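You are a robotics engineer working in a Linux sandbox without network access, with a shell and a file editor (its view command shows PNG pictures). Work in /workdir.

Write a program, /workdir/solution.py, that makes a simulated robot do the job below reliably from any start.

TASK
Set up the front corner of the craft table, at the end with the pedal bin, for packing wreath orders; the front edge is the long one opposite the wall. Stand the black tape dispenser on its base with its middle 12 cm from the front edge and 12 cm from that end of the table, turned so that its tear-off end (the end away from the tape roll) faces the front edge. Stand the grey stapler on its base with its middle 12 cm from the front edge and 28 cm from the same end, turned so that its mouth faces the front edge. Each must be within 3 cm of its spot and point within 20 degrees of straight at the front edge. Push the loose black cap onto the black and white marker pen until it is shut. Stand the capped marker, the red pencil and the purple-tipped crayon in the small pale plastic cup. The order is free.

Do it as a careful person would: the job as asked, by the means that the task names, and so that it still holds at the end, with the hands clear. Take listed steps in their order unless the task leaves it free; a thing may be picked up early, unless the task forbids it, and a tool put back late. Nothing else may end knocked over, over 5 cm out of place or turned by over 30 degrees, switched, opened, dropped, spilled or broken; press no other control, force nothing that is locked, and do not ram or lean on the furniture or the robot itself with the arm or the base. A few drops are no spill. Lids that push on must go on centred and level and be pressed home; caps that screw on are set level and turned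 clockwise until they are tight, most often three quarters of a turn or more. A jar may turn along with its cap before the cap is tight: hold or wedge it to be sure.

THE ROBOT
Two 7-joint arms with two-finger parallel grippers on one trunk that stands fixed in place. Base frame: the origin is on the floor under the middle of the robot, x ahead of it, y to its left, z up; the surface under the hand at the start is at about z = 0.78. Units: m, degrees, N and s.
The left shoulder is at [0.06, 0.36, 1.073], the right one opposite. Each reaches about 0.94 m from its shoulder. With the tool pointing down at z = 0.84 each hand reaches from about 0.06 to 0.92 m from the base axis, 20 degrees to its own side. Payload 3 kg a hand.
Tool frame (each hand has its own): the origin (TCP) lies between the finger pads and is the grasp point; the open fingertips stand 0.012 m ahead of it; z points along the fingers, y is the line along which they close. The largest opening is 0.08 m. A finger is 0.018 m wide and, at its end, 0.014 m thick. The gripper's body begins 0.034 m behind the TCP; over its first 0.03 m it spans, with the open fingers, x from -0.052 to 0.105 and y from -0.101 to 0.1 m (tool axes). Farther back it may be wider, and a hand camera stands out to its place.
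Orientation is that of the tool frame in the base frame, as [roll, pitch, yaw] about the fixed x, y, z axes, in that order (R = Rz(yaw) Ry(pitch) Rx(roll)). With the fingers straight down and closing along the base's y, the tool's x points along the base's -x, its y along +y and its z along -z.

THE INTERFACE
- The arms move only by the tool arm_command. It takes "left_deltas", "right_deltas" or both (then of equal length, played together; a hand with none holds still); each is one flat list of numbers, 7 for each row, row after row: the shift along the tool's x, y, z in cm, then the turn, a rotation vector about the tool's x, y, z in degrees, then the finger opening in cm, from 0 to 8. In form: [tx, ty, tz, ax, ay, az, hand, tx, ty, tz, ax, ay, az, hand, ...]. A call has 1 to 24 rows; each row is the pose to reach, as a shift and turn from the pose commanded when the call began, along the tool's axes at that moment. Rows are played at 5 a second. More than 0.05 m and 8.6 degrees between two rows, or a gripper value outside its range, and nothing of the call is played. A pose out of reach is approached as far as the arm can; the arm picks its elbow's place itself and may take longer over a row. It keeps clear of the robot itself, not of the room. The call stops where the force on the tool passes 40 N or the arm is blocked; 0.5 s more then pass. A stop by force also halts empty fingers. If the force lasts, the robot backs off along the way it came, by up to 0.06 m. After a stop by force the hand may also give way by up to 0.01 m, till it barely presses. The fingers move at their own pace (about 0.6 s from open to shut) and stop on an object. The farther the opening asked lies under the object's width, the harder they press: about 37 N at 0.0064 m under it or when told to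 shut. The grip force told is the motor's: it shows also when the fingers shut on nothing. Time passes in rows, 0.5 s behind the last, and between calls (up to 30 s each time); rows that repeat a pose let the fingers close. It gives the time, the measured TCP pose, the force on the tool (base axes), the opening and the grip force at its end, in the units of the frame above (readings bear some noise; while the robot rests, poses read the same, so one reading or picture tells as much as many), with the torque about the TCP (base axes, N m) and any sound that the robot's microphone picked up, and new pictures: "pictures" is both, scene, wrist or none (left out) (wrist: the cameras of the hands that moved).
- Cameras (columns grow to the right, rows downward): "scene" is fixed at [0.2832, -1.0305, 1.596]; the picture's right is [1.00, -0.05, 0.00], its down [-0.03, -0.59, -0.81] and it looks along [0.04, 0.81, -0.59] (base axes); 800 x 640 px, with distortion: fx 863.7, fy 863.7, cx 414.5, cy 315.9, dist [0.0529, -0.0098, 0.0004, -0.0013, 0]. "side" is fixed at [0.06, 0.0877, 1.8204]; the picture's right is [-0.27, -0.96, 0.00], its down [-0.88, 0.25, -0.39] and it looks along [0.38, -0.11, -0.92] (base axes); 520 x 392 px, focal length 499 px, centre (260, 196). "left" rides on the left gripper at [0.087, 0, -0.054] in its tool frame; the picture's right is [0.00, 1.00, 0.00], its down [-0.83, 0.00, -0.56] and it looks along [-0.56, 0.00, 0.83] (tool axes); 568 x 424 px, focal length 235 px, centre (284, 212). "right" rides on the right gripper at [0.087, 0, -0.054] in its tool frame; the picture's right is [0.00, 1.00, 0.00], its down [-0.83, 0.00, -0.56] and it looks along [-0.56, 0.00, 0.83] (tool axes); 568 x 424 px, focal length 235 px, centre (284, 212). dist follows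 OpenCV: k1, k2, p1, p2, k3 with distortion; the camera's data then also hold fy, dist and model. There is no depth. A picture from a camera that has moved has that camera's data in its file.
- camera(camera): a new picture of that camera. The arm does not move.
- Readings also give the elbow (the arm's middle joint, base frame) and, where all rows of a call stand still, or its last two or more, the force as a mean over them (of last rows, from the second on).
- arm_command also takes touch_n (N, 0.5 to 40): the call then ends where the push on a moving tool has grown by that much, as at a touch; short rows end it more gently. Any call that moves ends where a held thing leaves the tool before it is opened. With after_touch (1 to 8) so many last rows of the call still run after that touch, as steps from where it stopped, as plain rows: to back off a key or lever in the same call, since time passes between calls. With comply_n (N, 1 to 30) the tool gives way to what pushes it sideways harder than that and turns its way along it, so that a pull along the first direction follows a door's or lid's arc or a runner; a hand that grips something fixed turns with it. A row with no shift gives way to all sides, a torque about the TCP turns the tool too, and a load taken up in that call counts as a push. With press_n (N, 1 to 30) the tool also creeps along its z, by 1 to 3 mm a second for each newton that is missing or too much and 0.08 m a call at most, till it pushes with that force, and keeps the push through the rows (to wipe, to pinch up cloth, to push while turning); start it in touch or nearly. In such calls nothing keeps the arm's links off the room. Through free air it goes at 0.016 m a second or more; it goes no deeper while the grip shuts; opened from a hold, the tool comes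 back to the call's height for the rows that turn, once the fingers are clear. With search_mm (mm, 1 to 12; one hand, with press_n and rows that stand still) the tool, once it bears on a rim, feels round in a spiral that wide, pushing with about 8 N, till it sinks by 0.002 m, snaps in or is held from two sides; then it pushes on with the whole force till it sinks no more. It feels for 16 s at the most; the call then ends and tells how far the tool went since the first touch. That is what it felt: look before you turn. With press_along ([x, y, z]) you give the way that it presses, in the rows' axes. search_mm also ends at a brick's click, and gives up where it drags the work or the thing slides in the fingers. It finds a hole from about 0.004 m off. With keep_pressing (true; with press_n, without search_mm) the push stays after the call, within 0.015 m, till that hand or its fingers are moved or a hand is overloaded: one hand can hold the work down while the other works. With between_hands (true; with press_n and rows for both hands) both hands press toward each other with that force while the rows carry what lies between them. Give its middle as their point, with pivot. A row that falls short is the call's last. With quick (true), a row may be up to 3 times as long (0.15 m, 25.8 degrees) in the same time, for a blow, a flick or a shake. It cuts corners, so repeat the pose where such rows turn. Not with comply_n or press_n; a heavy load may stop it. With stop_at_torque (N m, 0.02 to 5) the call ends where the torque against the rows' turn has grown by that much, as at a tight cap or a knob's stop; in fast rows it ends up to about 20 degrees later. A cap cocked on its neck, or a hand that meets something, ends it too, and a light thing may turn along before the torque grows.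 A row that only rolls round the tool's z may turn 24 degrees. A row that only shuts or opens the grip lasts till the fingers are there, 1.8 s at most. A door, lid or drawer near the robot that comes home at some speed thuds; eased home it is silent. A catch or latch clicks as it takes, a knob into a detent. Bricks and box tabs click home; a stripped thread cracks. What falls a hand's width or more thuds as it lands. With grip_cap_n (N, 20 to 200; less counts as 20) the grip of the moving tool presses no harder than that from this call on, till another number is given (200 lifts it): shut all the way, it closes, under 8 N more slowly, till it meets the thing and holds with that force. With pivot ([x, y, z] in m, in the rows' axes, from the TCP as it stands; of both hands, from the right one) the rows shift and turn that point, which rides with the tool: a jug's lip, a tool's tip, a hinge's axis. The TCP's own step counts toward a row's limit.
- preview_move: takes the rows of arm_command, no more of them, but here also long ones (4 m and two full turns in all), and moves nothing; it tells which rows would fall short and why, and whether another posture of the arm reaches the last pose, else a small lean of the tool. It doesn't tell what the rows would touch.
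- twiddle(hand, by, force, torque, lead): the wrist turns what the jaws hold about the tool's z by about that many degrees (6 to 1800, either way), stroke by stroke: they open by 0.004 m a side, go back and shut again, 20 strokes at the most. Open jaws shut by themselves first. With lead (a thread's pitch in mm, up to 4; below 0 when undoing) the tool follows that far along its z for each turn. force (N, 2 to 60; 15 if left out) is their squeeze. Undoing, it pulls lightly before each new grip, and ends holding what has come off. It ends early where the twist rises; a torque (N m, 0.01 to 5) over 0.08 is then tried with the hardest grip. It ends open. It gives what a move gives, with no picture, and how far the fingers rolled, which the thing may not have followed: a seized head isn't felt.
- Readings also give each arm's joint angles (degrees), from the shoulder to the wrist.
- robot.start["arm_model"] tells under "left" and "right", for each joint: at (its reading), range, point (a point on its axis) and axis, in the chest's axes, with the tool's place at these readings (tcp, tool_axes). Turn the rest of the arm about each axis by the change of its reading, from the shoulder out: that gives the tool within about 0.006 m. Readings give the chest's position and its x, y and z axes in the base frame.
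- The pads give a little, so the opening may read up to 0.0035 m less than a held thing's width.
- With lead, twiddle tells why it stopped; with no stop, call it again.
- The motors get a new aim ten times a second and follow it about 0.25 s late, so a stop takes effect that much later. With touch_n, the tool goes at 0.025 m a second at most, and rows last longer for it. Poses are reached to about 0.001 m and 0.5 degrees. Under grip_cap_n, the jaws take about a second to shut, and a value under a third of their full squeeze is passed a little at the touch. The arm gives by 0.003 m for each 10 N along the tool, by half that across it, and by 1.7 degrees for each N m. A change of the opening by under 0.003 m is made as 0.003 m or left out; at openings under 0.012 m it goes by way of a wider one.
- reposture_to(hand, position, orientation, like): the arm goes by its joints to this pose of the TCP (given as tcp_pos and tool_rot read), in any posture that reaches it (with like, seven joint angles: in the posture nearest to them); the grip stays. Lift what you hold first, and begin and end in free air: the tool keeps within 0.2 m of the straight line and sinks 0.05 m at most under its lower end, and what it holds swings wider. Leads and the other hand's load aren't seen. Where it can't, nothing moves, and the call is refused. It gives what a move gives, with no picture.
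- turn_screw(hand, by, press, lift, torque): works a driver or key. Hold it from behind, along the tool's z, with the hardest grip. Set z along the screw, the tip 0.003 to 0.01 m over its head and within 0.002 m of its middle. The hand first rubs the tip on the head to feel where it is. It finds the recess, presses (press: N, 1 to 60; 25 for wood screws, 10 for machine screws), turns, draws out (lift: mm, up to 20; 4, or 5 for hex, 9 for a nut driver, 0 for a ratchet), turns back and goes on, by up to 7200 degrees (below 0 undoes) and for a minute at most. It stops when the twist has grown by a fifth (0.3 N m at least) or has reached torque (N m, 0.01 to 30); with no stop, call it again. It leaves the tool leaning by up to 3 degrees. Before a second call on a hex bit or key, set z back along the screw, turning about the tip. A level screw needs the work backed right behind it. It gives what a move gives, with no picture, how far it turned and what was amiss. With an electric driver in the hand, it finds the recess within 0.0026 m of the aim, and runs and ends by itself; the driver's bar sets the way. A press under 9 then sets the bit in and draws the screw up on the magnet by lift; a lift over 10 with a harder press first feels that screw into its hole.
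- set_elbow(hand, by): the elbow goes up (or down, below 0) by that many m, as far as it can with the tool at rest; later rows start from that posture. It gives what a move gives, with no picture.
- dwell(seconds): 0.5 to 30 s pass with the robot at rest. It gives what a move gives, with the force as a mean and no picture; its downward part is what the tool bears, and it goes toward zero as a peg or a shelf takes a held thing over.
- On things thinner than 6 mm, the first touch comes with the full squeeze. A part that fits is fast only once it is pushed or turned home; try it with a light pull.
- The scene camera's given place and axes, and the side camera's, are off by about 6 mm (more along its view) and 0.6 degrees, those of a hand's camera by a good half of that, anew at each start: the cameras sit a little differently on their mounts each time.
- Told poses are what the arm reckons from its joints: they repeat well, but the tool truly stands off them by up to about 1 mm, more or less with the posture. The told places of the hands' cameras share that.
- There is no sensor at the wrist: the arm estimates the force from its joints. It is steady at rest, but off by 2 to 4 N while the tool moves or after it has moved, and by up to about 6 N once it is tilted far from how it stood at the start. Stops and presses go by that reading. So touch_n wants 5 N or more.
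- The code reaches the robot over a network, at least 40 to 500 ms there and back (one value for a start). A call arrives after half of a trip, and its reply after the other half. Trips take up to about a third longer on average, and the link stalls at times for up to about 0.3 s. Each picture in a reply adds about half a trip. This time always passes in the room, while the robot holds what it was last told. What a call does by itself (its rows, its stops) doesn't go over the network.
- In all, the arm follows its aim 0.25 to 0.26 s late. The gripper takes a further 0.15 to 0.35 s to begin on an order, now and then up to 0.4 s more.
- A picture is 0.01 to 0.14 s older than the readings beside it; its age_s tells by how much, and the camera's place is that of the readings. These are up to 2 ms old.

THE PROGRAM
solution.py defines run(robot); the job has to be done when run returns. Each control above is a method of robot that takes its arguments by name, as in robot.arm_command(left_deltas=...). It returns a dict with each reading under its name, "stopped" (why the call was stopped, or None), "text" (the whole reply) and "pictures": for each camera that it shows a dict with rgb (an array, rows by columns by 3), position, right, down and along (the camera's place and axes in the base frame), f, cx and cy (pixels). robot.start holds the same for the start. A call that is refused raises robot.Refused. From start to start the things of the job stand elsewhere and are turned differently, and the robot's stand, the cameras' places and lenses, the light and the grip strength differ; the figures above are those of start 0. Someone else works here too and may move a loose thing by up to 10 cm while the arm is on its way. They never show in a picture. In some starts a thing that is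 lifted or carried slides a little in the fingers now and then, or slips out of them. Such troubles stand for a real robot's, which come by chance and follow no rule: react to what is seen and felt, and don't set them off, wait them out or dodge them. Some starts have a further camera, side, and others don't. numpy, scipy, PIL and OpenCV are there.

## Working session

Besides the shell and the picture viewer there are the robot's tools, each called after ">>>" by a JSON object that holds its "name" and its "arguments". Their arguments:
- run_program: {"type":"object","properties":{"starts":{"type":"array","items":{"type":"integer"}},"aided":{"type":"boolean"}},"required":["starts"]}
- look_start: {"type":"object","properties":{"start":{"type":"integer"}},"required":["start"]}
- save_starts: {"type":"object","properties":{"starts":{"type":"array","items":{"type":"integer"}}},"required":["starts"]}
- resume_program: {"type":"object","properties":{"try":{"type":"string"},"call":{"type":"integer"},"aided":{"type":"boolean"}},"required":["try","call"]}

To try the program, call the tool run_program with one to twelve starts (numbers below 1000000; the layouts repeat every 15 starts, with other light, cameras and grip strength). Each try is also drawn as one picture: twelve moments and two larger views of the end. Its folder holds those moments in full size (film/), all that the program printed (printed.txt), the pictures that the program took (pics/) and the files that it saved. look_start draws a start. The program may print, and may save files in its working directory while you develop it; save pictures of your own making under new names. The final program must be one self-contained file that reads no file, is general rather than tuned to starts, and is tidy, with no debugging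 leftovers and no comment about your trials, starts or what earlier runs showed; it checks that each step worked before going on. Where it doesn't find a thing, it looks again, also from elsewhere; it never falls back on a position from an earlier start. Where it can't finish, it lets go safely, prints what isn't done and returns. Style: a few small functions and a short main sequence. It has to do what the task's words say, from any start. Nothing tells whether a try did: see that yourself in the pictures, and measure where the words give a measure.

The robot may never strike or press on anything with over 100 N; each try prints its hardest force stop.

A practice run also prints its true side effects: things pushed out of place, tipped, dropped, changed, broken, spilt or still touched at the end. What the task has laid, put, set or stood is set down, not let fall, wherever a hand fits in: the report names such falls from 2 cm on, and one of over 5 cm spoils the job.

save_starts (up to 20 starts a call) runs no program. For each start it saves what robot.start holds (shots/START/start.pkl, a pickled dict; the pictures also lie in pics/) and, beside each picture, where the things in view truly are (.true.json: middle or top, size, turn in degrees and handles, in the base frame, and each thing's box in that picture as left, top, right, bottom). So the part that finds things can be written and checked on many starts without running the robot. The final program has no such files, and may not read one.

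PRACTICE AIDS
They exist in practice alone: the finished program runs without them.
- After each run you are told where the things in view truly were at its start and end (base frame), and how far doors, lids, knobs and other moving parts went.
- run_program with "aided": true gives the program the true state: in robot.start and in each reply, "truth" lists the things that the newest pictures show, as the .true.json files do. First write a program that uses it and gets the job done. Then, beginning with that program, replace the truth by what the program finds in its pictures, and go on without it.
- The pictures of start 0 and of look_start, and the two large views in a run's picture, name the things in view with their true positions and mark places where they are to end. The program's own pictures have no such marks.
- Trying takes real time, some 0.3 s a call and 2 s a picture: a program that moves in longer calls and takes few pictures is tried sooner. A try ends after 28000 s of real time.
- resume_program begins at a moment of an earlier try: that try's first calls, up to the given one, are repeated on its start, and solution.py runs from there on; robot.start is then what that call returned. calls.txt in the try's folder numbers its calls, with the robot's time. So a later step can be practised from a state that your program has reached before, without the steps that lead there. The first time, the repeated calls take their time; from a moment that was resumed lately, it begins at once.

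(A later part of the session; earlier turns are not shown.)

```bash
cd /workdir; cat src/00_head* src/1* src/2*
```

```text
"""Set up the craft table's corner: tape dispenser and stapler on their spots, three pens in the cup.

The program works in rounds. A round surveys the table with the hand cameras and does the jobs that are
still open. A step that fails its check raises a Setback, which ends the round. Units: m, degrees, N.
"""
from collections import Counter, namedtuple
from contextlib import suppress
from copy import copy
from itertools import compress, product
from operator import itemgetter

import cv2
import numpy as np
from scipy.ndimage import map_coordinates, maximum_filter1d
from scipy.spatial import KDTree
from scipy.spatial.transform import Rotation

UP = np.array([0.0, 0.0, 1.0])
Place = namedtuple('Place', 'origin axis')      # where a shape is: its origin and its +x
first = itemgetter(0)


class Setback(Exception):
    """A step did not work; it may be tried again after a fresh look."""


class NoRoom(Setback):
    """No hand has room and reach for a step."""


def level(degrees):
    """Horizontal unit vector with this azimuth."""
    angle = np.radians(degrees)
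    return np.stack([np.cos(angle), np.sin(angle), 0 * angle], -1)


def azimuth(vector):
    return np.degrees(np.arctan2(vector[1], vector[0]))


def wrap(degrees):
    return (degrees + 180) % 360 - 180


def distance(place, other):
    return np.linalg.norm(place.origin - other.origin)


def placed(points, place):
    """Points of a shape, moved to a place. The shape's y stays level."""
    x, y, z = place.axis + [1e-9, 0, 0]
    flat = np.hypot(x, y)
    axes = np.array([place.axis, [-y / flat, x / flat, 0], [-z * x / flat, -z * y / flat, flat]])
    return place.origin + points @ axes


# ---------------------------------------------------------------- shapes
# A shape is a list of (colour, convex point set), listed from underneath to on top.
# Its +x is its front: the tear-off end, the mouth, the nib, the point, the cup's or the cap's opening.

def turned(*profile):
    """Solid of revolution about x, from (x, radius) pairs in mm."""
    a = np.linspace(0, 2 * np.pi, 24, endpoint=False)
    return np.vstack([np.c_[np.full_like(a, x), r * np.cos(a), r * np.sin(a)] for x, r in profile]) / 1000


def extruded(half_width, *outline):
    """Prism along y, from (x, z) pairs in mm."""
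    return np.array([(x, side * half_width, z) for x, z in outline for side in (-1, 1)]) / 1000


def arc(x, z, radius, angles):
    return [(x + radius * np.cos(a), z + radius * np.sin(a)) for a in np.radians(angles)]


def filled(solids, spacing):
    """Points all over some convex point sets, about this far apart."""
    chords = [np.linspace(*solid[np.array(np.triu_indices(len(solid)))], 50) for solid in solids]
    points = np.vstack([chord.reshape(-1, 3) for chord in chords])
    return points[np.unique(np.rint(points / spacing) @ [1, 1e3, 1e6], return_index=True)[1]]


SHAPES = {
    'dispenser': [
        ('black', extruded(28, (-75, 0), (-74, 26), (-64, 36), (-33, 50), (0, 37), (30, 32), (30, 0))),
        ('black', extruded(28, (30, 0), (30, 32), (75, 32), (75, 0))),
        ('black', extruded(28, (48, 32), (57, 55), (71, 55), (75, 48), (75, 32))),
        ('tape', extruded(9.5, *arc(-29, 42, 29.5, np.linspace(22.5, 157.5, 7)))),
        ('tape', extruded(9.5, (-25, 71.5), (66, 56)))],
    'stapler': [
        ('black', extruded(18.5, (-72, 0), (-72, 9), (72, 9), (72, 0))),
        ('grey', extruded(11, (29, 10), (63, 10))),
        ('any', extruded(10, (-40, 22), (66, 33), (66, 42), (-40, 30))),
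        ('black', extruded(12, (-70, 9), (-70, 27), (-39, 29), (-39, 9))),
        ('grey', np.vstack([extruded(17, (-62, 27), (-62, 37), (0, 48), (56, 51), (58, 42)),
                            extruded(10, (-72, 26), (-72, 38), (-55, 45), (0, 55), (45, 57), (67, 53), (69, 43))]))],
    'marker': [
        ('black', turned((50, 1.6), (60, 1.6))),
        ('black', turned((30, 5.4), (50, 5.4))),
        ('white', turned((-60, 7.5), (-58, 9), (-37, 9))),
        ('black', turned((-37, 9), (-6.5, 9))),
        ('white', turned((-6.5, 9), (30, 9)))],
    'cap': [
        ('black', turned((-21.5, 9), (22.5, 9))),
        ('gloss', turned((-21.5, 9)))],
    'pencil': [
        ('any', turned((73, 3.5), (86, 0.5))),
        ('pink', turned((-86, 3.4), (-77, 3.4))),
        ('metal', turned((-77, 3.7), (-63, 3.7))),
        ('red', turned((-63, 3.7), (73, 3.7)))],
    'crayon': [
        ('purple', turned((-46, 3.8), (-41, 3.8))),
        ('purple', turned((29, 3.7), (46, 1.6))),
        ('white', turned((-41, 4), (29, 4)))],
    'cup': [
        ('pale', turned((0, 23.5), (60, 27.8))),
        ('rim', turned((60, 27.8))),
        ('hollow', turned((60, 25)))],
}
SHAPES['capped marker'] = SHAPES['marker'][2:] + [('black', turned((30, 9), (75, 9)))]
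SHAPES['fallen cap'] = [('gloss', turned((-22.5, 9), (22.5, 9)))]

CORNERS = {name: np.vstack([points for _, points in shape]) for name, shape in SHAPES.items()}
CLOUDS = {name: filled([points for _, points in shape], 0.003) for name, shape in SHAPES.items()}
ENDS = {name: (corners[:, 0].min(), corners[:, 0].max()) for name, corners in CORNERS.items()}
WIDTH = {name: 2 * corners[:, 1].max() for name, corners in CORNERS.items()}
OPENING = {name: min(0.08, width + 0.024) for name, width in WIDTH.items()}

PENS = ('capped marker', 'crayon', 'pencil')
CAPS = ('cap', 'fallen cap')
UPRIGHT = dict(cup=UP, cap=-UP)
# Heights over the table of a resting shape's origin, and of what shows of it from above.
REST = {name: width / 2 for name, width in WIDTH.items()} | dict(dispenser=0, stapler=0, cap=0.0225, cup=0)
TOP = REST | dict(dispenser=0.055, stapler=0.045, cap=0.04, cup=0.06)


def resting(name, x, y, heading, table_z):
    """The place of a thing that rests on the table."""
    return Place(np.array([x, y, table_z + REST[name]]), UPRIGHT.get(name, level(heading)))


# The hand, in the tool frame: its camera's nominal place and axes, and its body, camera and wrist as solids.
CAMERA = np.array([0.0866, 0, -0.0537])
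CAMERA_AXES = np.array([[0, 1, 0], [-0.8271, 0, -0.562], [-0.562, 0, 0.8271]])
BODY = [extruded(102, (x, z), (x + 11, z))
        for x, z in ((-22, -34), (0, -34), (11, -34), (-33, -60), (22, -60), (-33, -100), (22, -100))]
BODY += [extruded(20, (-52, -39), (-52, -80), (-30, -39)),
         extruded(28, (70, -38), (105, -38), (105, -78), (30, -50)),
         turned((-220, 50), (-100, 47))[:, ::-1]]
BODY_POINTS = filled(BODY, 0.012)
# What the camera sees of the hand: the body's edge, and a finger's black pad (mm, y from the pad's face).
PALM = extruded(100, (18, -34), (18, -50))
PAD_OUTLINE = [(8.1, 0.9, 10.5), (8.1, 9.9, 10.5), (8.1, 10, -3.6), (-11.4, 10, -3.6), (-11.4, 2, -3.6)]


def fingers(opening):
    """The two fingers in the tool frame."""
    profiles = ([(0, 12), (14, 12), (15, -6), (0, -6)], [(9, -6), (17, -6), (27, -30), (27, -45), (4, -45)])
    return [np.array([(x, side * (500 * opening + y), z) for x in (-9, 9) for y, z in profile]) / 1000
            for profile in profiles for side in (-1, 1)]


def tip_depth(pitch):
    """How far the fingertips stand below the TCP when they are tipped from the vertical."""
    return 0.0125 * np.cos(np.radians(pitch)) + 0.009 * abs(np.sin(np.radians(pitch)))


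# ---------------------------------------------------------------- seeing

SURE, LIKELY, EXPECTED = 0.75, 0.62, 0.5      # matches; the last will do where a thing is expected


def above(value, edge, softness):
    """A soft step from 0 to 1."""
    return 0.5 + 0.5 * np.tanh((value - edge) / (2 * softness))


def blurred(values, sigma):
    return cv2.GaussianBlur(values, (0, 0), sigma)


def against_wood(rgb):
    """How much lighter, warmer and greener each pixel is than the table's wood, on a log scale."""
    logs = np.log(blurred(rgb.astype(np.float32), 0.7) + 6)
    light, warm = logs.mean(2), logs[..., 0] - logs[..., 2]
    green = logs[..., 1] - (logs[..., 0] + logs[..., 2]) / 2
    wood = (abs(green - 0.04) < 0.1) & (light > 3.8)
    if wood.sum() < 500:
        raise Setback('no table in the picture')
    wood &= warm > np.percentile(warm[wood], 93) - 0.15        # the floor's wood is duller
    light, warm, green = (values - np.median(values[wood]) for values in (light, warm, green))
    wood = np.float32((abs(warm) < 0.2) & (abs(green) < 0.06) & (light > -0.7))
    shading = blurred(light * wood, 20) / (blurred(wood, 20) + 1e-3)
    return light - shading, warm, green


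def colour_maps(rgb):
    """From 0 to 1, how much each pixel looks like each colour."""
    light, warm, green = against_wood(rgb)
    plain = above(green, -0.11, 0.02) * above(-green, -0.04, 0.015)
    neutral = above(-warm, 0.25, 0.05) * plain
    black = above(-light - 0.3 * np.minimum(warm, 0), 0.5, 0.08) * above(green, -0.15, 0.03)
    wood = above(warm, -0.17, 0.05) * above(-abs(green), -0.05, 0.012) * (1 - black)
    mat = plain * above(-warm, 0, 0.05) * (cv2.erode(light, np.ones((5, 5))) < 0.15)
    return dict(
        black=black,
        wood=wood,
        flat=np.maximum(wood, mat),
        glow=np.clip(0.7 + warm / 2 + light / 4, 0, 1),
        gloss=np.maximum(black, above(-warm, 0.3, 0.05) * plain * above(-light, 0.15, 0.05)),
        void=above(-light, 1.9, 0.1),
        white=neutral * above(light, -0.05, 0.08),
        grey=above(-warm, 0.42, 0.05) * plain * (1 - black / 2),
        metal=above(-warm, 0.15, 0.05) * above(green, -0.13, 0.02),
        tape=above(green, 0.04, 0.012) * above(warm, -0.4, 0.05) * (1 - black),
        red=above(-green, 0.14, 0.035) * above(warm, 0, 0.06) * above(-light, 0.1, 0.07),
        pink=above(-green, 0.06, 0.02) * above(warm, -0.3, 0.06) * above(light, -0.3, 0.07),
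        purple=above(-green, 0.1, 0.025) * above(-warm, 0.18, 0.05),
        pale=above(-warm, 0.12, 0.04) * plain * above(light, -0.55, 0.08),
        rim=neutral * above(light - blurred(light, 3), 0.04, 0.04),
        hollow=neutral * above(-light, -0.1, 0.08))


def grown(values, radius):
    return cv2.dilate(values, cv2.getStructuringElement(cv2.MORPH_ELLIPSE, (2 * radius + 1,) * 2))


def paint(outlines, size, margin):
    """Label picture: 1, 2, ... for the convex outlines in order, and the next number for a margin round them."""
    labels = np.zeros(size, np.uint8)
    for number, outline in enumerate(outlines, 1):
        cv2.fillConvexPoly(labels, cv2.convexHull(np.round(outline * 16).astype(np.int32)), number, shift=4)
    labels[(labels == 0) & (grown(labels, margin) > 0)] = len(outlines) + 1
    return labels


def areas_and_weights(shape, labels):
    """Of a painted shape's parts and margin. Small parts weigh more than their area; the margin weighs a third."""
    areas = np.bincount(labels.ravel(), minlength=len(shape) + 2)[1:]
    weights = np.sqrt(areas[:-1]) * [colour != 'any' for colour, _ in shape]
    return areas, np.append(weights / (weights.sum() + 1e-9) * 2 / 3, 1 / 3)


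def climb(score, steps, halvings=4, at=0):
    """Pattern search for the best score. Gives it and its arguments."""
    at = at + np.zeros(len(steps))
    best = score(at)
    for size in 0.5 ** np.arange(halvings + 1):
        for _ in range(10):
            before = best
            for move in size * np.vstack([np.diag(steps), -np.diag(steps)]):
                value = score(at + move)
                if value > best:
                    best, at = value, at + move
            if best == before:
                break
    return best, at


class View:
    """A hand camera's picture, in which shapes are looked for. Its maps run from 0 to 255."""
    ZOOM = 2

    def __init__(self, picture, shift):
        self.origin = picture['position'] + shift
        self.axes = np.array([picture['right'], picture['down'], picture['along']])
        self.focal = picture['f'] * self.ZOOM
        self.centre = np.array([picture['cx'], picture['cy']]) * self.ZOOM - 0.5
        self.maps = {colour: cv2.resize(np.uint8(255 * values), None, fx=self.ZOOM, fy=self.ZOOM)
                     for colour, values in colour_maps(picture['rgb']).items()}
        self.size = self.maps['wood'].shape
        self.shades = blurred(np.sqrt(picture['rgb'], dtype=np.float32), 0.6)
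        self.clear = np.full(self.size, 255, np.uint8)

    def project(self, points):
        seen = (points - self.origin) @ self.axes.T
        return self.centre + self.focal * seen[..., :2] / np.maximum(seen[..., 2:], 0.01)

    def covered(self, solids, margin):
        """The pixels that these convex point sets cover, with a margin."""
        return paint([self.project(points) for points in solids], self.size, margin) > 0

    def screened(self, solids):
        """The view without what these convex point sets hide."""
        view = copy(self)
        view.clear = self.clear * ~self.covered(solids, 10)
        return view

    def shows(self, points):
        """Whether nearly all of these points are in sight."""
        return map_coordinates(self.clear, self.project(points)[:, ::-1].T, order=0).mean() > 230

    def plan_view(self, layer, xs, ys, z):
        """A map, from 0 to 1, as it would look from above if all lay at height z; rows are x, columns y."""
        pixels = self.project(np.stack(np.broadcast_arrays(xs[:, None], ys, z), -1)).astype(np.float32)
        return cv2.remap(layer, pixels[..., 0], pixels[..., 1], cv2.INTER_LINEAR) / np.float32(255)

    def layers(self, shape):
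        """The map that each part of a shape should light up, and last that of its margin."""
        own = tuple(sorted({colour for colour, _ in shape} - {'any', 'metal'}))
        if own not in self.maps:
            self.maps[own] = self.maps['wood'] // 2 + ~np.max([self.maps[colour] for colour in own], 0) // 2
        return [self.maps.get(colour, self.clear) for colour, _ in shape] + [self.maps[own]]

    def match(self, shape, place):
        """From 0 to 1, how well the picture shows this shape at this place. Hidden parts count as doubtful."""
        doubtful, outlines = 0.35, [self.project(placed(points, place)) for _, points in shape]
        corners = np.vstack(outlines)
        low, high = np.floor(corners.min(0)).astype(int) - 9, np.ceil(corners.max(0)).astype(int) + 9
        (left, top), (right, bottom) = np.maximum(low, 0), np.minimum(high, self.size[::-1])
        if right <= left or bottom <= top or np.prod(high - low) > 2e6:
            return 0.0
        labels = paint([outline - low for outline in outlines], (high - low)[::-1], 8)
        areas, weights = areas_and_weights(shape, labels)
        window = np.s_[top:bottom, left:right]
        labels = labels[top - low[1]:bottom - low[1], left - low[0]:right - low[0]] * (self.clear[window] > 0)
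        gains = [(layer[window][labels == number] / 255 - doubtful).sum()
                 for number, layer in enumerate(self.layers(shape), 1)]
        means = doubtful + gains / np.maximum(areas, 1)
        return float(np.exp(weights @ np.log(means + 0.1)) - 0.1)

    def outline(self, shape, place):
        """Spots on the edges that a shape shows at a place, and the picture's direction across the edge at each."""
        def depth(points):
            return np.linalg.norm(placed(points, place) - self.origin, axis=1).min()
        hidden, edges = np.uint8(self.clear == 0), []
        for points in sorted((points for _, points in shape), key=depth):
            pixels = np.float32(self.project(placed(points, place)))
            ring = points[cv2.convexHull(pixels, returnPoints=False).ravel()]
            for a, b in zip(ring, np.roll(ring, 1, 0)):
                count = int(np.sqrt(np.linalg.norm(b - a) / 0.001)) + 1
                spots = a + np.outer(np.arange(0.5, count), b - a) / count
                seen = self.project(placed(np.vstack([a, b, spots]), place))
                free = map_coordinates(hidden, seen[2:, ::-1].T, order=0, cval=1) == 0
                across = (seen[1] - seen[0])[::-1] * [1, -1]
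                edges += [(*spot, *across / np.linalg.norm(across)) for spot in spots[free]]
            hidden |= self.covered([placed(points, place)], 0)
        return np.split(np.reshape(edges, (-1, 5)), [3], 1)

    def contrast(self, outline, place, reach):
        """From 0 to 1, how much the picture changes within some pixels across an outline at this place."""
        spots, across = outline
        if not len(spots):
            return 0.0
        sides = self.project(placed(spots, place)) + [reach * across, -reach * across]
        shades = cv2.remap(self.shades, np.float32((sides + 0.5) / self.ZOOM - 0.5), None, cv2.INTER_LINEAR)
        steps = np.linalg.norm(shades[1] - shades[0], axis=1)
        return float(np.mean(steps / (steps + 1.5)))

    def refine(self, shape, place, halvings=4):
        """Slide and turn a shape on the table till it fits best. Gives (match, place)."""
        along = level(azimuth(place.axis))

        def moved(by):
            turn = Rotation.from_rotvec(UP * by[2:].sum())
            return Place(place.origin + by[0] * along + by[1] * np.cross(UP, along), turn.apply(place.axis))
        steps = [0.004, 0.003, 0.05] if abs(place.axis[2]) < 0.9 else [0.004, 0.003]
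        best, by = climb(lambda by: self.match(shape, moved(by)), steps, halvings)
        return best, moved(by)

    def search(self, name, low, high, table_z, cell=0.002):
        """A thing's few best resting places between two (x, y) corners, as (match, place)."""
        shape, reach = SHAPES[name], int((abs(CORNERS[name]).max() + 0.012) / cell)
        xs, ys = (np.arange(a - reach * cell, b + reach * cell, cell) for a, b in zip(low, high))
        plans = [self.plan_view(layer & self.clear, xs, ys, table_z + TOP[name]) for layer in self.layers(shape)]
        headings = [0] if name in UPRIGHT else np.arange(0, 360, 5 if name == 'pencil' else 10)
        votes = [template_votes(plans, name, heading, reach, cell) for heading in headings]
        best, turn, found = np.max(votes, 0), np.argmax(votes, 0), []
        for _ in range(6):
            i, j = np.unravel_index(best.argmax(), best.shape)
            for flip in (0,) if name in UPRIGHT else (0, 180):
                guess = resting(name, xs[i + reach], ys[j + reach], headings[turn[i, j]] + flip, table_z)
                found.append(self.refine(shape, guess, 2))
            cv2.circle(best, (int(j), int(i)), 20, -9, -1)      # strike this peak out
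        return found


def template_votes(plans, name, heading, reach, cell):
    """The log of how well a thing with this heading fits at each cell of the plan views of its layers."""
    place = resting(name, 0, 0, heading, 0)
    outlines = [placed(points, place)[:, 1::-1] / cell + reach for _, points in SHAPES[name]]
    labels, votes = paint(outlines, (2 * reach + 1,) * 2, 3), 0
    for number, (plan, area, weight) in enumerate(zip(plans, *areas_and_weights(SHAPES[name], labels)), 1):
        if weight:
            means = cv2.matchTemplate(plan, np.float32((labels == number) / area), cv2.TM_CCORR)
            votes = votes + weight * np.log(0.1 + means.clip(0))
    return votes


def camera_shift(pictures, opening):
    """How far a hand's camera sits off its nominal place (tool frame), judged by the outline of the finger pads."""
    light = blurred(np.median([np.log(picture['rgb'].mean(2) + 6) for picture in pictures], 0), 0.8)
    outline = np.array(PAD_OUTLINE) / 1000 + [0, opening / 2, 0]
    line = np.vstack([np.linspace(a, b, 12)[2:-2] for a, b in zip(outline, outline[1:])])
    ahead = np.repeat(np.diff(outline, axis=0), 8, 0) / 100
    line, ahead = np.vstack([line, line * [1, -1, 1]]), np.vstack([ahead, ahead * [-1, 1, -1]])

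    def pixels(points):
        seen, lens = (points - CAMERA) @ CAMERA_AXES.T, pictures[0]
        return lens['f'] * seen[..., 1::-1] / seen[..., 2:] + [lens['cy'] - 0.5, lens['cx'] - 0.5]
    outward = (pixels(line + ahead) - pixels(line))[:, ::-1] * [-1, 1]
    outward /= np.linalg.norm(outward, axis=1, keepdims=True)
    best, grid = np.zeros(3), np.array(list(product(range(-10, 11), range(-10, 11), range(-14, 15)))) * [1, 1, 2]
    for step, gap in ((0.001, 2.5), (0.0003, 1.5), (0.00006, 1)):
        shifts = best + step * grid @ CAMERA_AXES       # a camera is off most along its view
        edge = pixels(line - shifts[:, None])
        outside, inside = (map_coordinates(light, (edge + way * gap * outward).T, order=1) for way in (1, -1))
        best = shifts[np.tanh(2 * (outside - inside)).mean(0).argmax()]
    return best


def find_corner(views, table_z, cell=0.003):
    """The table's front corner at the bin's end (the right one, facing the wall); its axis points to the wall."""
    xs, ys = np.arange(0, 1.1, cell), np.arange(-0.9, 0.4, cell)
    rises, seen = 0, 0.5        # the steps up to bright wood along x and along y, summed over the views
    for view in views:
        mask, glow, wood = (view.plan_view(layer, xs, ys, table_z)
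                            for layer in (view.clear, view.maps['glow'], view.maps['wood']))
        mask = cv2.erode(mask, np.ones((5, 5)))
        rises += mask * [np.tanh(20 * np.gradient(glow, axis=k)) * (1 + np.roll(wood, -2, k)) / 2 for k in (0, 1)]
        seen += mask

    def edge(axis, heading, cells):
        """The mean rise on a ray from each cell."""
        ray = np.zeros((2 * cells + 1,) * 2, np.float32)
        cv2.line(ray, (cells, cells), np.rint(cells + cells * level(heading)[1::-1]).astype(int), 1)
        return cv2.filter2D(rises[axis] / seen, -1, ray / ray.sum(), borderType=cv2.BORDER_CONSTANT).clip(0)
    found = []
    for heading in np.arange(-20.0, 21):
        strength = (edge(0, heading + 90, 120) ** 2 * edge(1, heading, 120) * edge(1, heading, 40)) ** 0.25
        i, j = np.unravel_index(strength.argmax(), strength.shape)
        found.append((strength[i, j], xs[i], ys[j], heading))
    strength, x, y, heading = max(found)
    if strength < 0.44:
        raise Setback("the table's corner is not to be seen")
    return Place(np.array([x, y, table_z]), level(heading))


def carve(views, known, xs, ys, table_z):
    """Heights that other things may have: as high as no view sees the table or the mat through that point."""
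    bare = [(view.maps['flat'] > 127) | view.covered(known, 14) for view in views]
    votes = [view.clear * np.where(pixels, np.float32(-9), np.float32(1)) for view, pixels in zip(views, bare)]
    heights = np.zeros((len(xs), len(ys)), np.float32)
    for height in np.arange(0.01, 0.095, 0.01):
        taken = sum(view.plan_view(vote, xs, ys, table_z + height) for view, vote in zip(views, votes)) > 1.5
        heights[taken] = height
    return cv2.morphologyEx(heights, cv2.MORPH_OPEN, np.ones((7, 7)))
```

```bash
cd /workdir; cat src/30* src/40* src/50*
```

```text
# ---------------------------------------------------------------- reaching
# A pose is (x, y, z, yaw, pitch). At pitch 0 the fingers point down and the camera stands on the
# side that yaw points to; a positive pitch tips the fingers toward that side.

def tool_axes(poses):
    """Rotation matrices of poses: their columns are the tool's x, y and z."""
    yaw, pitch = np.moveaxis(np.radians(np.asarray(poses, float)[..., 3:]), -1, 0)
    c, s, cp, sp = np.cos(yaw), np.sin(yaw), np.cos(pitch), np.sin(pitch)
    axes = [cp * c, cp * s, sp], [s, -c, 0 * c], [sp * c, sp * s, -cp]
    return np.stack([np.stack(axis, -1) for axis in axes], -1)


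def pose_with(point, target, yaw, pitch):
    """The pose that brings a point of the tool frame to a target."""
    return np.array([*(target - tool_axes([0, 0, 0, yaw, pitch]) @ point), yaw, pitch])


def pose_holding(point, axis, target, direction, yaw):
    """The pose with this yaw that brings a point and an axis of the tool frame to a target and a direction."""
    pitch = np.arctan2(direction[2], direction @ level(yaw)) + np.arctan2(axis[2], axis[0])
    return pose_with(point, target, yaw, wrap(np.degrees(pitch)))


def view_pose(target, yaw, tilt, far):
    """The pose from which the camera looks at a target from so far, tilted from the vertical toward yaw."""
    return pose_with(CAMERA + far * CAMERA_AXES[2], target, yaw, tilt + 34.2)


def shifted(pose, by):
    return pose + [*by, 0, 0]


def is_near(pose, other):
    return np.linalg.norm(pose[:3] - other[:3]) < 0.03 and abs(wrap(pose[3:] - other[3:])).max() < 8


def steps_along(way):
    """Poses along a way that lie no farther apart than the arm's rows may."""
    way = np.array(way)
    way[:, 3] = np.unwrap(way[:, 3], period=360)
    strides = np.diff(way, axis=0)
    lengths = np.maximum(np.linalg.norm(strides[:, :3], axis=1) / 0.035, np.linalg.norm(strides[:, 3:], axis=1) / 7)
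    gone = np.cumsum([0, *lengths + 1e-9])
    at = np.linspace(0, gone[-1], int(np.ceil(gone[-1])) + 1)[1:]
    return np.stack([np.interp(at, gone, values) for values in way.T], 1)


class Arm:
    """An arm's kinematics."""

    def __init__(self, start, name):
        model, chest = start['arm_model'][name], np.array(start['chest position'])
        self.side = 1 if name == 'left' else -1
        self.at, self.axes = np.array(model['at']), np.array(model['axis'])
        self.points, self.tcp = chest + model['point'], chest + model['tcp']
        self.tool = np.transpose(model['tool_axes'])
        self.low, self.high = np.transpose(model['range'])

    def forward(self, joints):
        """Tool positions, tool axes and Jacobians for rows of joint angles."""
        turn, shift, axes, points = np.eye(3)[None].repeat(len(joints), 0), 0, [], []
        for axis, point, angle in zip(self.axes, self.points, np.radians(joints - self.at).T):
            axes.append(turn @ axis)
            points.append(turn @ point + shift)
            turn = turn @ Rotation.from_rotvec(np.outer(angle, axis)).as_matrix()
            shift = points[-1] - turn @ point
        tcp, axes = turn @ self.tcp + shift, np.stack(axes, 1)
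        jacobian = np.concatenate([np.cross(axes, tcp[:, None] - np.stack(points, 1)), 0.3 * axes], 2)
        return tcp, turn @ self.tool, jacobian.transpose(0, 2, 1)

    def polar(self, poses):
        """Poses as (radius, bearing, z, roll, pitch) about the shoulder, the roll within the wrist's range."""
        x, y = (poses[..., :2] - self.points[0, :2]).T
        bearing = np.degrees(np.arctan2(y, x))
        middle = 180 - self.side * np.maximum(45 - abs(poses[..., 4]), 0)
        roll = middle + wrap(poses[..., 3] - bearing - middle)
        return np.stack([np.hypot(x, y), bearing, poses[..., 2], roll, poses[..., 4]], -1)

    def sweep(self, start, end):
        """Poses along the way that swings round the shoulder from one pose to another."""
        radius, bearing, z, roll, pitch = np.linspace(self.polar(start), self.polar(end), 30).T
        return np.c_[self.points[0, :2] + radius[:, None] * level(bearing)[..., :2], z, bearing + roll, pitch]

    def nudge(self, joints, aims):
        """One damped step toward some poses that also eases the joints off their limits. Gives it and the miss."""
        tcp, axes, jacobian = self.forward(joints)
        twist = Rotation.from_matrix(tool_axes(aims) @ axes.transpose(0, 2, 1)).as_rotvec()
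        error = np.hstack([aims[:, :3] - tcp, 0.3 * twist])
        ease = -0.3 * ((2 * joints - self.low - self.high) / (self.high - self.low)) ** 7
        ease[:, 2] -= 0.002 * joints[:, 2]
        transposed, rest = jacobian.transpose(0, 2, 1), error[..., None] - jacobian @ ease[..., None]
        pull = transposed @ np.linalg.solve(jacobian @ transposed + 1e-4 * np.eye(6), rest)
        change = np.degrees(ease + pull[..., 0])
        return change / np.maximum(1, abs(change).max(1, keepdims=True) / 12), np.linalg.norm(error, axis=1)

    def solve(self, poses):
        """Joint angles for poses, and the degrees that they keep from the limits (negative: out of reach)."""
        _, bearing, _, roll, _ = self.polar(poses).T
        joints = np.tile([0.0, 10, 0, 130, 0, 40, 0], (len(poses), 1))
        joints[:, 0], joints[:, 6] = -self.side * bearing, self.side * (roll - 180)
        for step in range(60):
            change, miss = self.nudge(joints, poses * [1, 1, 1, 1, min(1, step / 20)])
            joints = np.clip(joints + change, self.low, self.high)
        room = np.minimum(joints - self.low, self.high - joints)
        room[:, 3] = np.minimum(joints[:, 3] - 35, 3 * (self.high[3] - joints[:, 3]))
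        return joints, np.where(miss < 0.003, room.min(1), -99)


# ---------------------------------------------------------------- the table

CELL = 0.002                                                            # the grid of the height map
XS, YS = np.arange(0, 1.2, CELL), np.arange(-0.9, 0.9, CELL)
SPOTS = dict(dispenser=(0.12, 0.12), stapler=(0.12, 0.28))              # from the front edge, from the bin's end
ALIKE_ENDS = ('stapler', 'fallen cap')                                  # as seen from above
SEEN_IN_CUP = {'capped marker': 0.43, 'crayon': 0.6, 'pencil': 0.3}     # the least matches
CUP_FLOOR, CUP_RIM = (0.003, 0.0205), (0.06, 0.025)                     # height and inner radius


def cells(points):
    """Indices of points in the height map."""
    return tuple(np.rint((points[..., k] - axis[0]) / CELL).astype(int).clip(0, len(axis) - 1)
                 for k, axis in enumerate((XS, YS)))


def in_cup(name, cup, lean, end):
    """A pen on its end (0 or 1) in the cup; lean is its (x, y) at the floor and at the rim, 1 being at the wall."""
    low, high = (cup.origin + [*(at / max(1, np.hypot(*at)) * (radius - WIDTH[name] / 2)), height]
                 for at, (height, radius) in ((lean[:2], CUP_FLOOR), (lean[2:], CUP_RIM)))
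    axis = (high - low) / np.linalg.norm(high - low) * (-1) ** end
    return Place(low - ENDS[name][end] * axis, axis)


def over_rim(name, cup, place):
    """What stands out of the cup of a pen's shape. A standing crayon's sleeve takes on the colours round it."""
    cut, sign = (cup.origin[2] + CUP_RIM[0] - place.origin[2]) / place.axis[2], np.sign(place.axis[2])
    return [('any' if (name, colour) == ('crayon', 'white') else colour,
             np.c_[sign * np.maximum(sign * points[:, 0], sign * cut), points[:, 1:]])
            for colour, points in SHAPES[name] if (sign * (points[:, 0] - cut)).max() > 0.003]


def showing(name, place, views):
    """The three nearest views that show a thing's place."""
    views = sorted(views, key=lambda view: distance(view, place))
    return [view for view in views if view.shows(placed(CLOUDS[name], place))][:3] or views[:1]


def agreement(name, place, views):
    """How well a thing matches at about this place in two views."""
    fits = [view.refine(SHAPES[name], place, 1) for view in showing(name, place, views)]
    return np.mean(sorted(match if distance(at, place) < 0.015 else 0 for match, at in fits)[-2:])


class Table:
    """What is known of the table and of the things on it."""

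    def __init__(self):
        self.z, self.corner = 0.78, None        # the height is a first guess until it is felt
        self.places, self.seen_in_cup, self.marker_shut = {}, set(), False
        self.clutter, self.wood = np.zeros((2, len(XS), len(YS)), np.float32)

    def spot(self, inward, along):
        """The point so far from the front edge and from the bin's end."""
        return placed(np.array([inward, along, 0]), self.corner)

    def off_edges(self, points):
        """How far points lie inside the front edge and the bin's end."""
        ways = np.transpose([self.corner.axis, np.cross(UP, self.corner.axis)])
        return ((points[..., :3] - self.corner.origin) @ ways).min(-1)

    def goal(self, name):
        return Place(self.spot(*SPOTS[name]), -self.corner.axis)

    def pens_in_cup(self):
        return [name for name in PENS if name in self.places and abs(self.places[name].axis[2]) > 0.5]

    def is_done(self, name):
        if name in SPOTS and name in self.places:
            place, goal = self.places[name], self.goal(name)
            return distance(place, goal) < 0.018 and place.axis @ goal.axis > np.cos(np.radians(12))
        return name in self.pens_in_cup()

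    def solids(self, without=()):
        return [placed(points, place) for name, place in self.places.items() if name not in without
                for _, points in SHAPES[name]]

    def lift(self, points, margin, without=(), floor=-0.003):
        """How far each set of points must rise to keep a margin from the things and to stay over the floor."""
        heights = self.clutter.copy()
        for name in set(self.places) - set(without):
            cloud = placed(CLOUDS[name], self.places[name])
            np.maximum.at(heights, cells(cloud), cloud[:, 2] - self.z)
        heights = grown(heights, round(margin / CELL))[cells(points)]
        return (self.z + np.where(heights > 0, np.maximum(heights + margin, floor), floor) - points[..., 2]).max(-1)

    def clears(self, points, margin, without=()):
        return self.lift(points, margin, without) < 0

    def things_at(self, name, place):
        """The other things that a thing would touch at this place."""
        tree = KDTree(placed(CLOUDS[name], place))
        return [other for other, at in self.places.items()
                if other != name and tree.query(placed(CLOUDS[other], at))[0].min() < 0.008]

    def free_places(self, name, headings):
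        """Places on the bare wood of the table's front, off the corner being set up, with room for a thing."""
        grid = product(np.arange(0.1, 0.35, 0.04), np.arange(0.2, 0.8, 0.05), headings)
        places = [resting(name, *self.spot(inward, along)[:2], heading, self.z)
                  for inward, along, heading in grid if inward > 0.3 or along > 0.38]
        clouds = np.array([placed(CLOUDS[name][::5], place) for place in places])
        return list(compress(places, self.clears(clouds, 0.03, [name]) & (self.wood[cells(clouds)].min(1) > 0.8)))

    def search(self, name, views, near=None):
        """The best (match, place) of a thing that rests on the table, anywhere or within 13 cm of a place."""
        def score(place):
            same_way = near and name in ALIKE_ENDS and near.axis @ place.axis > 0
            return agreement(name, place, views) + (0.04 if same_way else 0)
        found = []
        for view in views:
            middle, reach = (near.origin[:2], 0.13) if near else (view.origin[:2], np.array([0.25, 0.42]))
            low, high = np.maximum(middle - reach, self.corner.origin[:2]), middle + reach
            if (high - low).min() > 0.01:
                found += view.search(name, low, high, self.z)
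        places = [place for _, place in sorted(found, key=first, reverse=True)]
        feet = np.reshape([[*place.origin[:2], self.z] for place in places], (-1, 1, 3))
        places = list(compress(places, self.clears(feet, 0.008, [name])))[:8]
        return max(((score(place), place) for place in places), key=first, default=(0, None))

    def find(self, name, views):
        """Look for a thing where it was, then round there. Tells whether it was seen."""
        origin, axis = self.places[name]
        before = Place(np.array([*origin[:2], self.z + REST[name]]), axis)
        match, place = max((view.refine(SHAPES[name], before) for view in views), key=first)
        if match < SURE:
            elsewhere = self.search(name, views, before)
            if elsewhere[0] > match + 0.12:
                match, place = elsewhere
        least = SURE if name in CAPS else LIKELY
        if match < (least if distance(place, before) > 0.012 else EXPECTED):
            return False
        self.places[name] = place
        if name == 'cup':
            for pen in self.pens_in_cup():
                origin, axis = self.places[pen]
                self.places[pen] = Place(origin + place.origin - before.origin, axis)
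        return True

    def confirm(self, name, view):
        if not self.find(name, [view]):
            raise Setback(f'the {name} is not where it was')

    def find_in_cup(self, name, views):
        """Look for a pen in the cup; two views must agree. Tells whether it was seen there."""
        cup = self.places['cup']

        def match(lean, end):
            place = in_cup(name, cup, lean, end)
            matches = sorted(view.match(over_rim(name, cup, place), place) for view in views)
            return (matches[-2] + np.mean(matches)) / 2

        def refined(lean, end):
            best, lean = climb(lambda lean: match(lean, end), [0.3, 0.3, 0.15, 0.15], 2, lean)
            return best, in_cup(name, cup, lean, end)
        grid = product(range(0, 360, 40), range(0, 360, 15), (0.4, 0.75, 1), (0, 1))
        guesses = [(np.r_[level(foot)[:2], size * level(rim)[:2]], end) for foot, rim, size, end in grid]
        guesses.sort(key=lambda guess: match(*guess))
        best, place = max((refined(*guess) for guess in guesses[-3:]), key=first)
        if best < SEEN_IN_CUP[name]:
            return False
        self.places[name] = place
        self.seen_in_cup.add(name)
        return True

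    def discover(self, names, views, least):
        """Look all over the table, between the known things, for a thing that has one of these shapes."""
        views, found = [view.screened(self.solids(names)) for view in views], []
        for name in names:
            match, place = self.search(name, views)
            if match >= least:
                matches = [view.match(SHAPES[name], place) for view in showing(name, place, views)]
                found.append((np.mean(matches), name, place))
        if found:
            _, name, place = max(found)
            self.places[name] = place

    def take_stock(self, views):
        """Find the things in views of the whole table. A pen counts as in the cup until it is seen elsewhere."""
        self.clutter[:] = 0
        for name in [name for name in self.places if name not in self.pens_in_cup()]:
            if name in CAPS or not self.find(name, views):
                del self.places[name]
        marker = 'capped marker' if self.marker_shut else 'marker'
        for name in ('dispenser', 'stapler', 'cup', marker, 'pencil', 'crayon'):
            if name not in self.places or name in self.pens_in_cup():
                self.discover([name], views, SURE if name in self.seen_in_cup else LIKELY)
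        if not self.marker_shut:
            self.discover(CAPS, views, SURE)
        self.seen_in_cup &= set(self.pens_in_cup())
        self.clutter = carve(views, self.solids(), XS, YS, self.z)
        wood = np.max([view.plan_view(view.maps['wood'] & view.clear, XS, YS, self.z) for view in views], 0)
        self.wood = blurred(np.float32(wood > 0.5), 0.024 / CELL)


# ---------------------------------------------------------------- the hands

ROWS = 24                                           # in one call of the arm, at most
CARRY, HOVER = 0.03, 0.08                           # the least height of what is carried; how far a hand draws up
Load = namedtuple('Load', 'name place points')      # a held thing, in the tool frame


class Hand(Arm):
    """An arm with its gripper and camera."""

    def __init__(self, robot, name, readings, table):
        super().__init__(robot.start, name)
        self.robot, self.name, self.readings, self.table = robot, name, readings, table
        self.opening, self.load, self.other = 0.08, None, None
        self.camera_shift, self.heard_snap = np.zeros(3), False

    def read(self, key):
        return np.array(self.readings[f'{self.name}_{key}'])

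    def frame(self):
        """The TCP, and the tool's axes as columns."""
        return self.read('tcp_pos'), Rotation.from_euler('xyz', self.read('tool_rot'), degrees=True).as_matrix()

    def pose(self):
        tcp, axes = self.frame()
        return np.array([*tcp, azimuth(axes[:, 1]) + 90, np.degrees(np.arctan2(axes[2, 0], -axes[2, 2]))])

    def picture(self):
        return self.robot.camera(camera=self.name)['pictures'][self.name]

    def view(self, picture, frame):
        """The view of a picture, without the hand and its load."""
        tcp, axes = frame
        screens = [PALM, *fingers(self.read('grip_width'))] + ([self.load.points] if self.load else [])
        return View(picture, axes @ self.camera_shift).screened([tcp + points @ axes.T for points in screens])

    def look(self):
        return self.view(self.picture(), self.frame())

    def grip(self, opening):
        """Open or shut the fingers. Gives the width at which they stop."""
        self.opening = opening
        if opening:
            self.load = None
        self.readings.update(self.robot.arm_command(**{self.name + '_deltas': [0] * 6 + [100 * opening]}))
        return self.read('grip_width')

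    def take(self, name, place):
        """Note that the fingers hold a thing that was at this place; they have drawn it between them."""
        tcp, axes = self.frame()
        origin, axis = (place.origin - tcp) @ axes * [1, 0, 1], place.axis @ axes * [1, 0, 1]
        held = Place(origin, axis / np.linalg.norm(axis))
        points = placed(CLOUDS[name][::3], Place(axes @ held.origin, axes @ held.axis)) @ axes
        self.load = Load(name, held, points)
        self.table.places.pop(name, None)

    def load_place(self):
        tcp, axes = self.frame()
        return Place(tcp + axes @ self.load.place.origin, axes @ self.load.place.axis)

    def check_load(self):
        """See how the held thing sits in the fingers by now."""
        (name, held, _), (tcp, axes) = self.load, self.frame()
        view = View(self.picture(), axes @ self.camera_shift).screened([tcp + PALM @ axes.T])
        shape = [('any' if colour == 'gloss' else colour, points) for colour, points in SHAPES[name]]
        outline = view.outline(shape, self.load_place())
        spread = np.array([0.005, 0.001, 0.002, 0.06 if name == 'cap' else 0.12])       # likely shifts and turn

        def slid(by):
            turn = Rotation.from_rotvec([0, by[3], 0])
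            return Place(tcp + axes @ (turn.apply(held.origin) + by[:3]), axes @ turn.apply(held.axis))

        def score(by, reach):
            seen = 0.4 * view.match(shape, slid(by)) + 0.6 * view.contrast(outline, slid(by), reach)
            return seen - 0.003 * np.sum((by / spread) ** 2)

        def fit(guess, reach):
            return climb(lambda by: score(by, reach), spread * reach / 8, 2, guess)
        guesses = [spread * [shift, 0, 0, turn] for shift, turn in product((-1, 0, 1), repeat=2)]
        _, by = max((fit(fit(guess, 4)[1], 1.5) for guess in guesses), key=first)
        self.take(name, slid(by))

    def rows(self, poses):
        """The argument for the arm that leads through these poses."""
        tcp, axes = self.frame()
        turns = Rotation.from_matrix(axes.T @ tool_axes(poses)).as_rotvec(degrees=True)
        for before, turn in zip(turns, turns[1:]):
            if np.linalg.norm(turn - before) > 180:         # go on past a half turn
                turn *= 1 - 360 / np.linalg.norm(turn)
        rows = np.c_[100 * (poses[:, :3] - tcp) @ axes, turns, np.full(len(poses), 100 * self.opening)]
        return {self.name + '_deltas': rows.ravel().tolist()}

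    def play(self, poses, **options):
        """Lead the arm through poses and check that neither hand lost its load. Tells whether it was stopped."""
        for row in range(0, len(poses), ROWS):
            self.readings.update(self.robot.arm_command(**self.rows(poses[row:row + ROWS]), **options))
            self.heard_snap |= 'snap' in self.readings['text']
            self.check_hold('left the tool' in str(self.readings['stopped']))
            self.other.check_hold(False)
            if self.readings['stopped']:
                return True
        return False

    def check_hold(self, felt_loss):
        if self.load and (felt_loss or self.read('grip_width') < 0.55 * WIDTH[self.load.name]):
            name = self.load.name
            self.grip(OPENING[name])
            raise Setback(f'the {name} slipped out of the fingers')

    def follow(self, steps):
        if self.play(np.vstack([steps, steps[-1:]])):       # the arm lags, so the last pose is given twice
            raise Setback(f'the {self.name} hand was stopped on its way')

    def move(self, *poses):
        """Straight from pose to pose."""
        self.follow(np.vstack([steps_along(ends) for ends in zip([self.pose(), *poses], poses)]))

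    def feel(self, pose, force=6):
        """Slowly toward a pose, until a touch has stopped the hand twice at one place. Gives the distance left."""
        least = np.inf
        for _ in range(4):
            way = pose - self.pose()
            way[3] = wrap(way[3])
            steps = np.linspace(pose - way, pose, 2 + int(np.linalg.norm(way[:3]) / 0.0014))[1:]
            touched = self.play(steps, touch_n=force)
            left = np.linalg.norm(pose[:3] - self.pose()[:3])
            if not touched or abs(left - least) < 0.001:
                break
            least = min(least, left)
        return left

    def points_at(self, poses, opening, with_load=False):
        """Points all over the hand at each pose."""
        points = [BODY_POINTS, filled(fingers(opening), 0.006)]
        if with_load and self.load:
            points.append(self.load.points)
        axes = np.float32(tool_axes(poses).transpose(0, 2, 1))
        return np.float32(poses[:, None, :3]) + np.float32(np.vstack(points)) @ axes

    def rate(self, plans, opening, without):
        """How good each row of poses is, by the room round the hand and in its joints; -inf if it won't do."""
        poses, back = np.unique(np.reshape(plans, (-1, 5)).round(3), axis=0, return_inverse=True)
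        points = self.points_at(poses, opening)
        room = np.sum([self.table.clears(points, margin, without) for margin in (0.002, 0.007, 0.016)], 0)
        grid = [50, 50, 50, 1, 1]       # poses within 2 cm share one solution
        coarse, near = np.unique(np.round(poses * grid) / grid, axis=0, return_inverse=True)
        ease = self.solve(coarse)[1][near.ravel()]
        room, ease = (values[back.ravel()].reshape(len(plans), -1).min(1) for values in (room, ease))
        return np.where((room > 0) & (ease > 2), room + np.minimum(ease, 30) / 10, -np.inf)

    def ways_to(self, goal):
        """Ways to a pose, raised where things are in the way. With a load there are detours to choose from."""
        start = self.pose()
        ways = [self.sweep(start, goal)]
        if self.load:
            count, turns = len(ways[0]), ways[0][:, 3:]
            line = np.linspace(start, goal, count)[:, :3]
            aside = np.outer(np.sin(np.linspace(0, np.pi, count)), np.cross(UP, level(azimuth(goal - start))))
            ways += [np.c_[line + bulge * aside, turns] for bulge in (0, 0.06, -0.06, 0.12, -0.12)]
        for way in ways:
            points = self.points_at(way, max(self.opening, self.read('grip_width')), True)
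            way[:, 2] += maximum_filter1d(self.table.lift(points, 0.018, floor=CARRY - 0.002), 9).clip(0)
        return ways

    def cost(self, way):
        """A way should be low and short, and take no load over the table's edge."""
        length = np.linalg.norm(np.diff(way[:, :2], axis=0), axis=1).sum()
        overhang = (0.1 - self.table.off_edges(way)).clip(0).mean() if self.load else 0
        return way[:, 2].mean() + 0.1 * length + 3 * overhang

    def can_follow(self, steps):
        picks = np.unique(np.linspace(0, len(steps) - 1, ROWS).astype(int))
        return 'every row is in reach' in self.robot.preview_move(**self.rows(steps[picks]))['text']

    def travel(self, goal, *then):
        """Go to a pose by a clear way, if the arm can follow it and go on through more poses. Tells if it went."""
        ways, onward = self.ways_to(goal), [steps_along(ends) for ends in zip([goal, *then], then)]
        for way in sorted(ways, key=self.cost)[:3] + [shifted(ways[0], more * UP) for more in (0.06, 0.14)]:
            steps = np.vstack([steps_along(part) for part in ([self.pose(), way[0]], way, [way[-1], goal])])
            if self.can_follow(np.vstack([steps, *onward])):
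                self.follow(steps)
                return True
        return False

    def unwind(self, goal):
        """Rise well clear of the table and take the easiest posture for a pose over the goal. Tells if it could."""
        start, goal = (shifted(pose, max(0, self.table.z + 0.3 - pose[2]) * UP) for pose in (self.pose(), goal))
        self.move(start)
        (x, y, z, yaw, pitch), joints = goal.tolist(), self.solve(goal[None])[0][0].tolist()
        with suppress(self.robot.Refused):
            self.readings.update(self.robot.reposture_to(
                hand=self.name, position=[x, y, z], orientation=[180, -pitch, wrap(yaw)], like=joints))
        return is_near(self.pose(), goal)

    def is_far_from(self, goal):
        """Whether the way to a pose is long, or begins with the elbow askew."""
        change = abs(self.polar(goal) - self.polar(self.pose()))
        return (change > [0.25, 45, 1, 60, 60]).any() or abs(self.read('joint angles')[2]) > 45

    def park(self):
        """Go high up to this hand's own side."""
        home = np.array([0.4, 0.52 * self.side, self.table.z + 0.37, 180, 0])
        if not (is_near(self.pose(), home) or self.unwind(home) or self.travel(home)):
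            raise Setback(f'the {self.name} hand finds no way aside')


# A way to do a step: a hand, the poses that it goes through, further ones that it will need, and what it aims at.
Option = namedtuple('Option', 'cost hand poses later aim', defaults=[(), None])


def ranked(options, opening, without=()):
    """The options that have room and are in reach, the best first."""
    rated = []
    for hand in sorted({option.hand for option in options}, key=lambda hand: hand.side):
        own = [option for option in options if option.hand is hand]
        change = abs(hand.polar(np.array([option.poses[0] for option in own])) - hand.polar(hand.pose()))
        scores = hand.rate([[*option.poses, *option.later] for option in own], opening, without)
        rated += zip(scores - change @ [1, 0.01, 1, 0.002, 0.002] - [option.cost for option in own], own)
    return [option for score, option in sorted(rated, key=first, reverse=True) if score > -np.inf]


def approach(options, opening, without=()):
    """Take a hand to the first pose of the best option that its arm can follow. Gives that option."""
    best = ranked(options, opening, without)[:8]
    for number, option in enumerate(best * 2):      # the second time round from a fresh posture
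        hand, goal = option.hand, option.poses[0]
        if not hand.other.load:
            hand.other.park()
        if not hand.load:
            hand.opening = opening
        if number == len(best) or (not hand.load and hand.is_far_from(goal)):
            hand.unwind(goal)
        if hand.travel(*option.poses):
            return option
    raise NoRoom('no hand has room and reach for it')


def home_in(table, name, options, opening, without=()):
    """Approach a thing, look again from there, and start over if that calls for another approach."""
    for _ in range(4):
        hand = approach(options(), opening, without).hand
        table.confirm(name, hand.look())
        near = [option for option in options() if option.hand is hand and is_near(option.poses[0], hand.pose())]
        best = ranked(near, opening, without)
        if best:
            return best[0]
    raise Setback(f'the {name} does not stay in its place')
```

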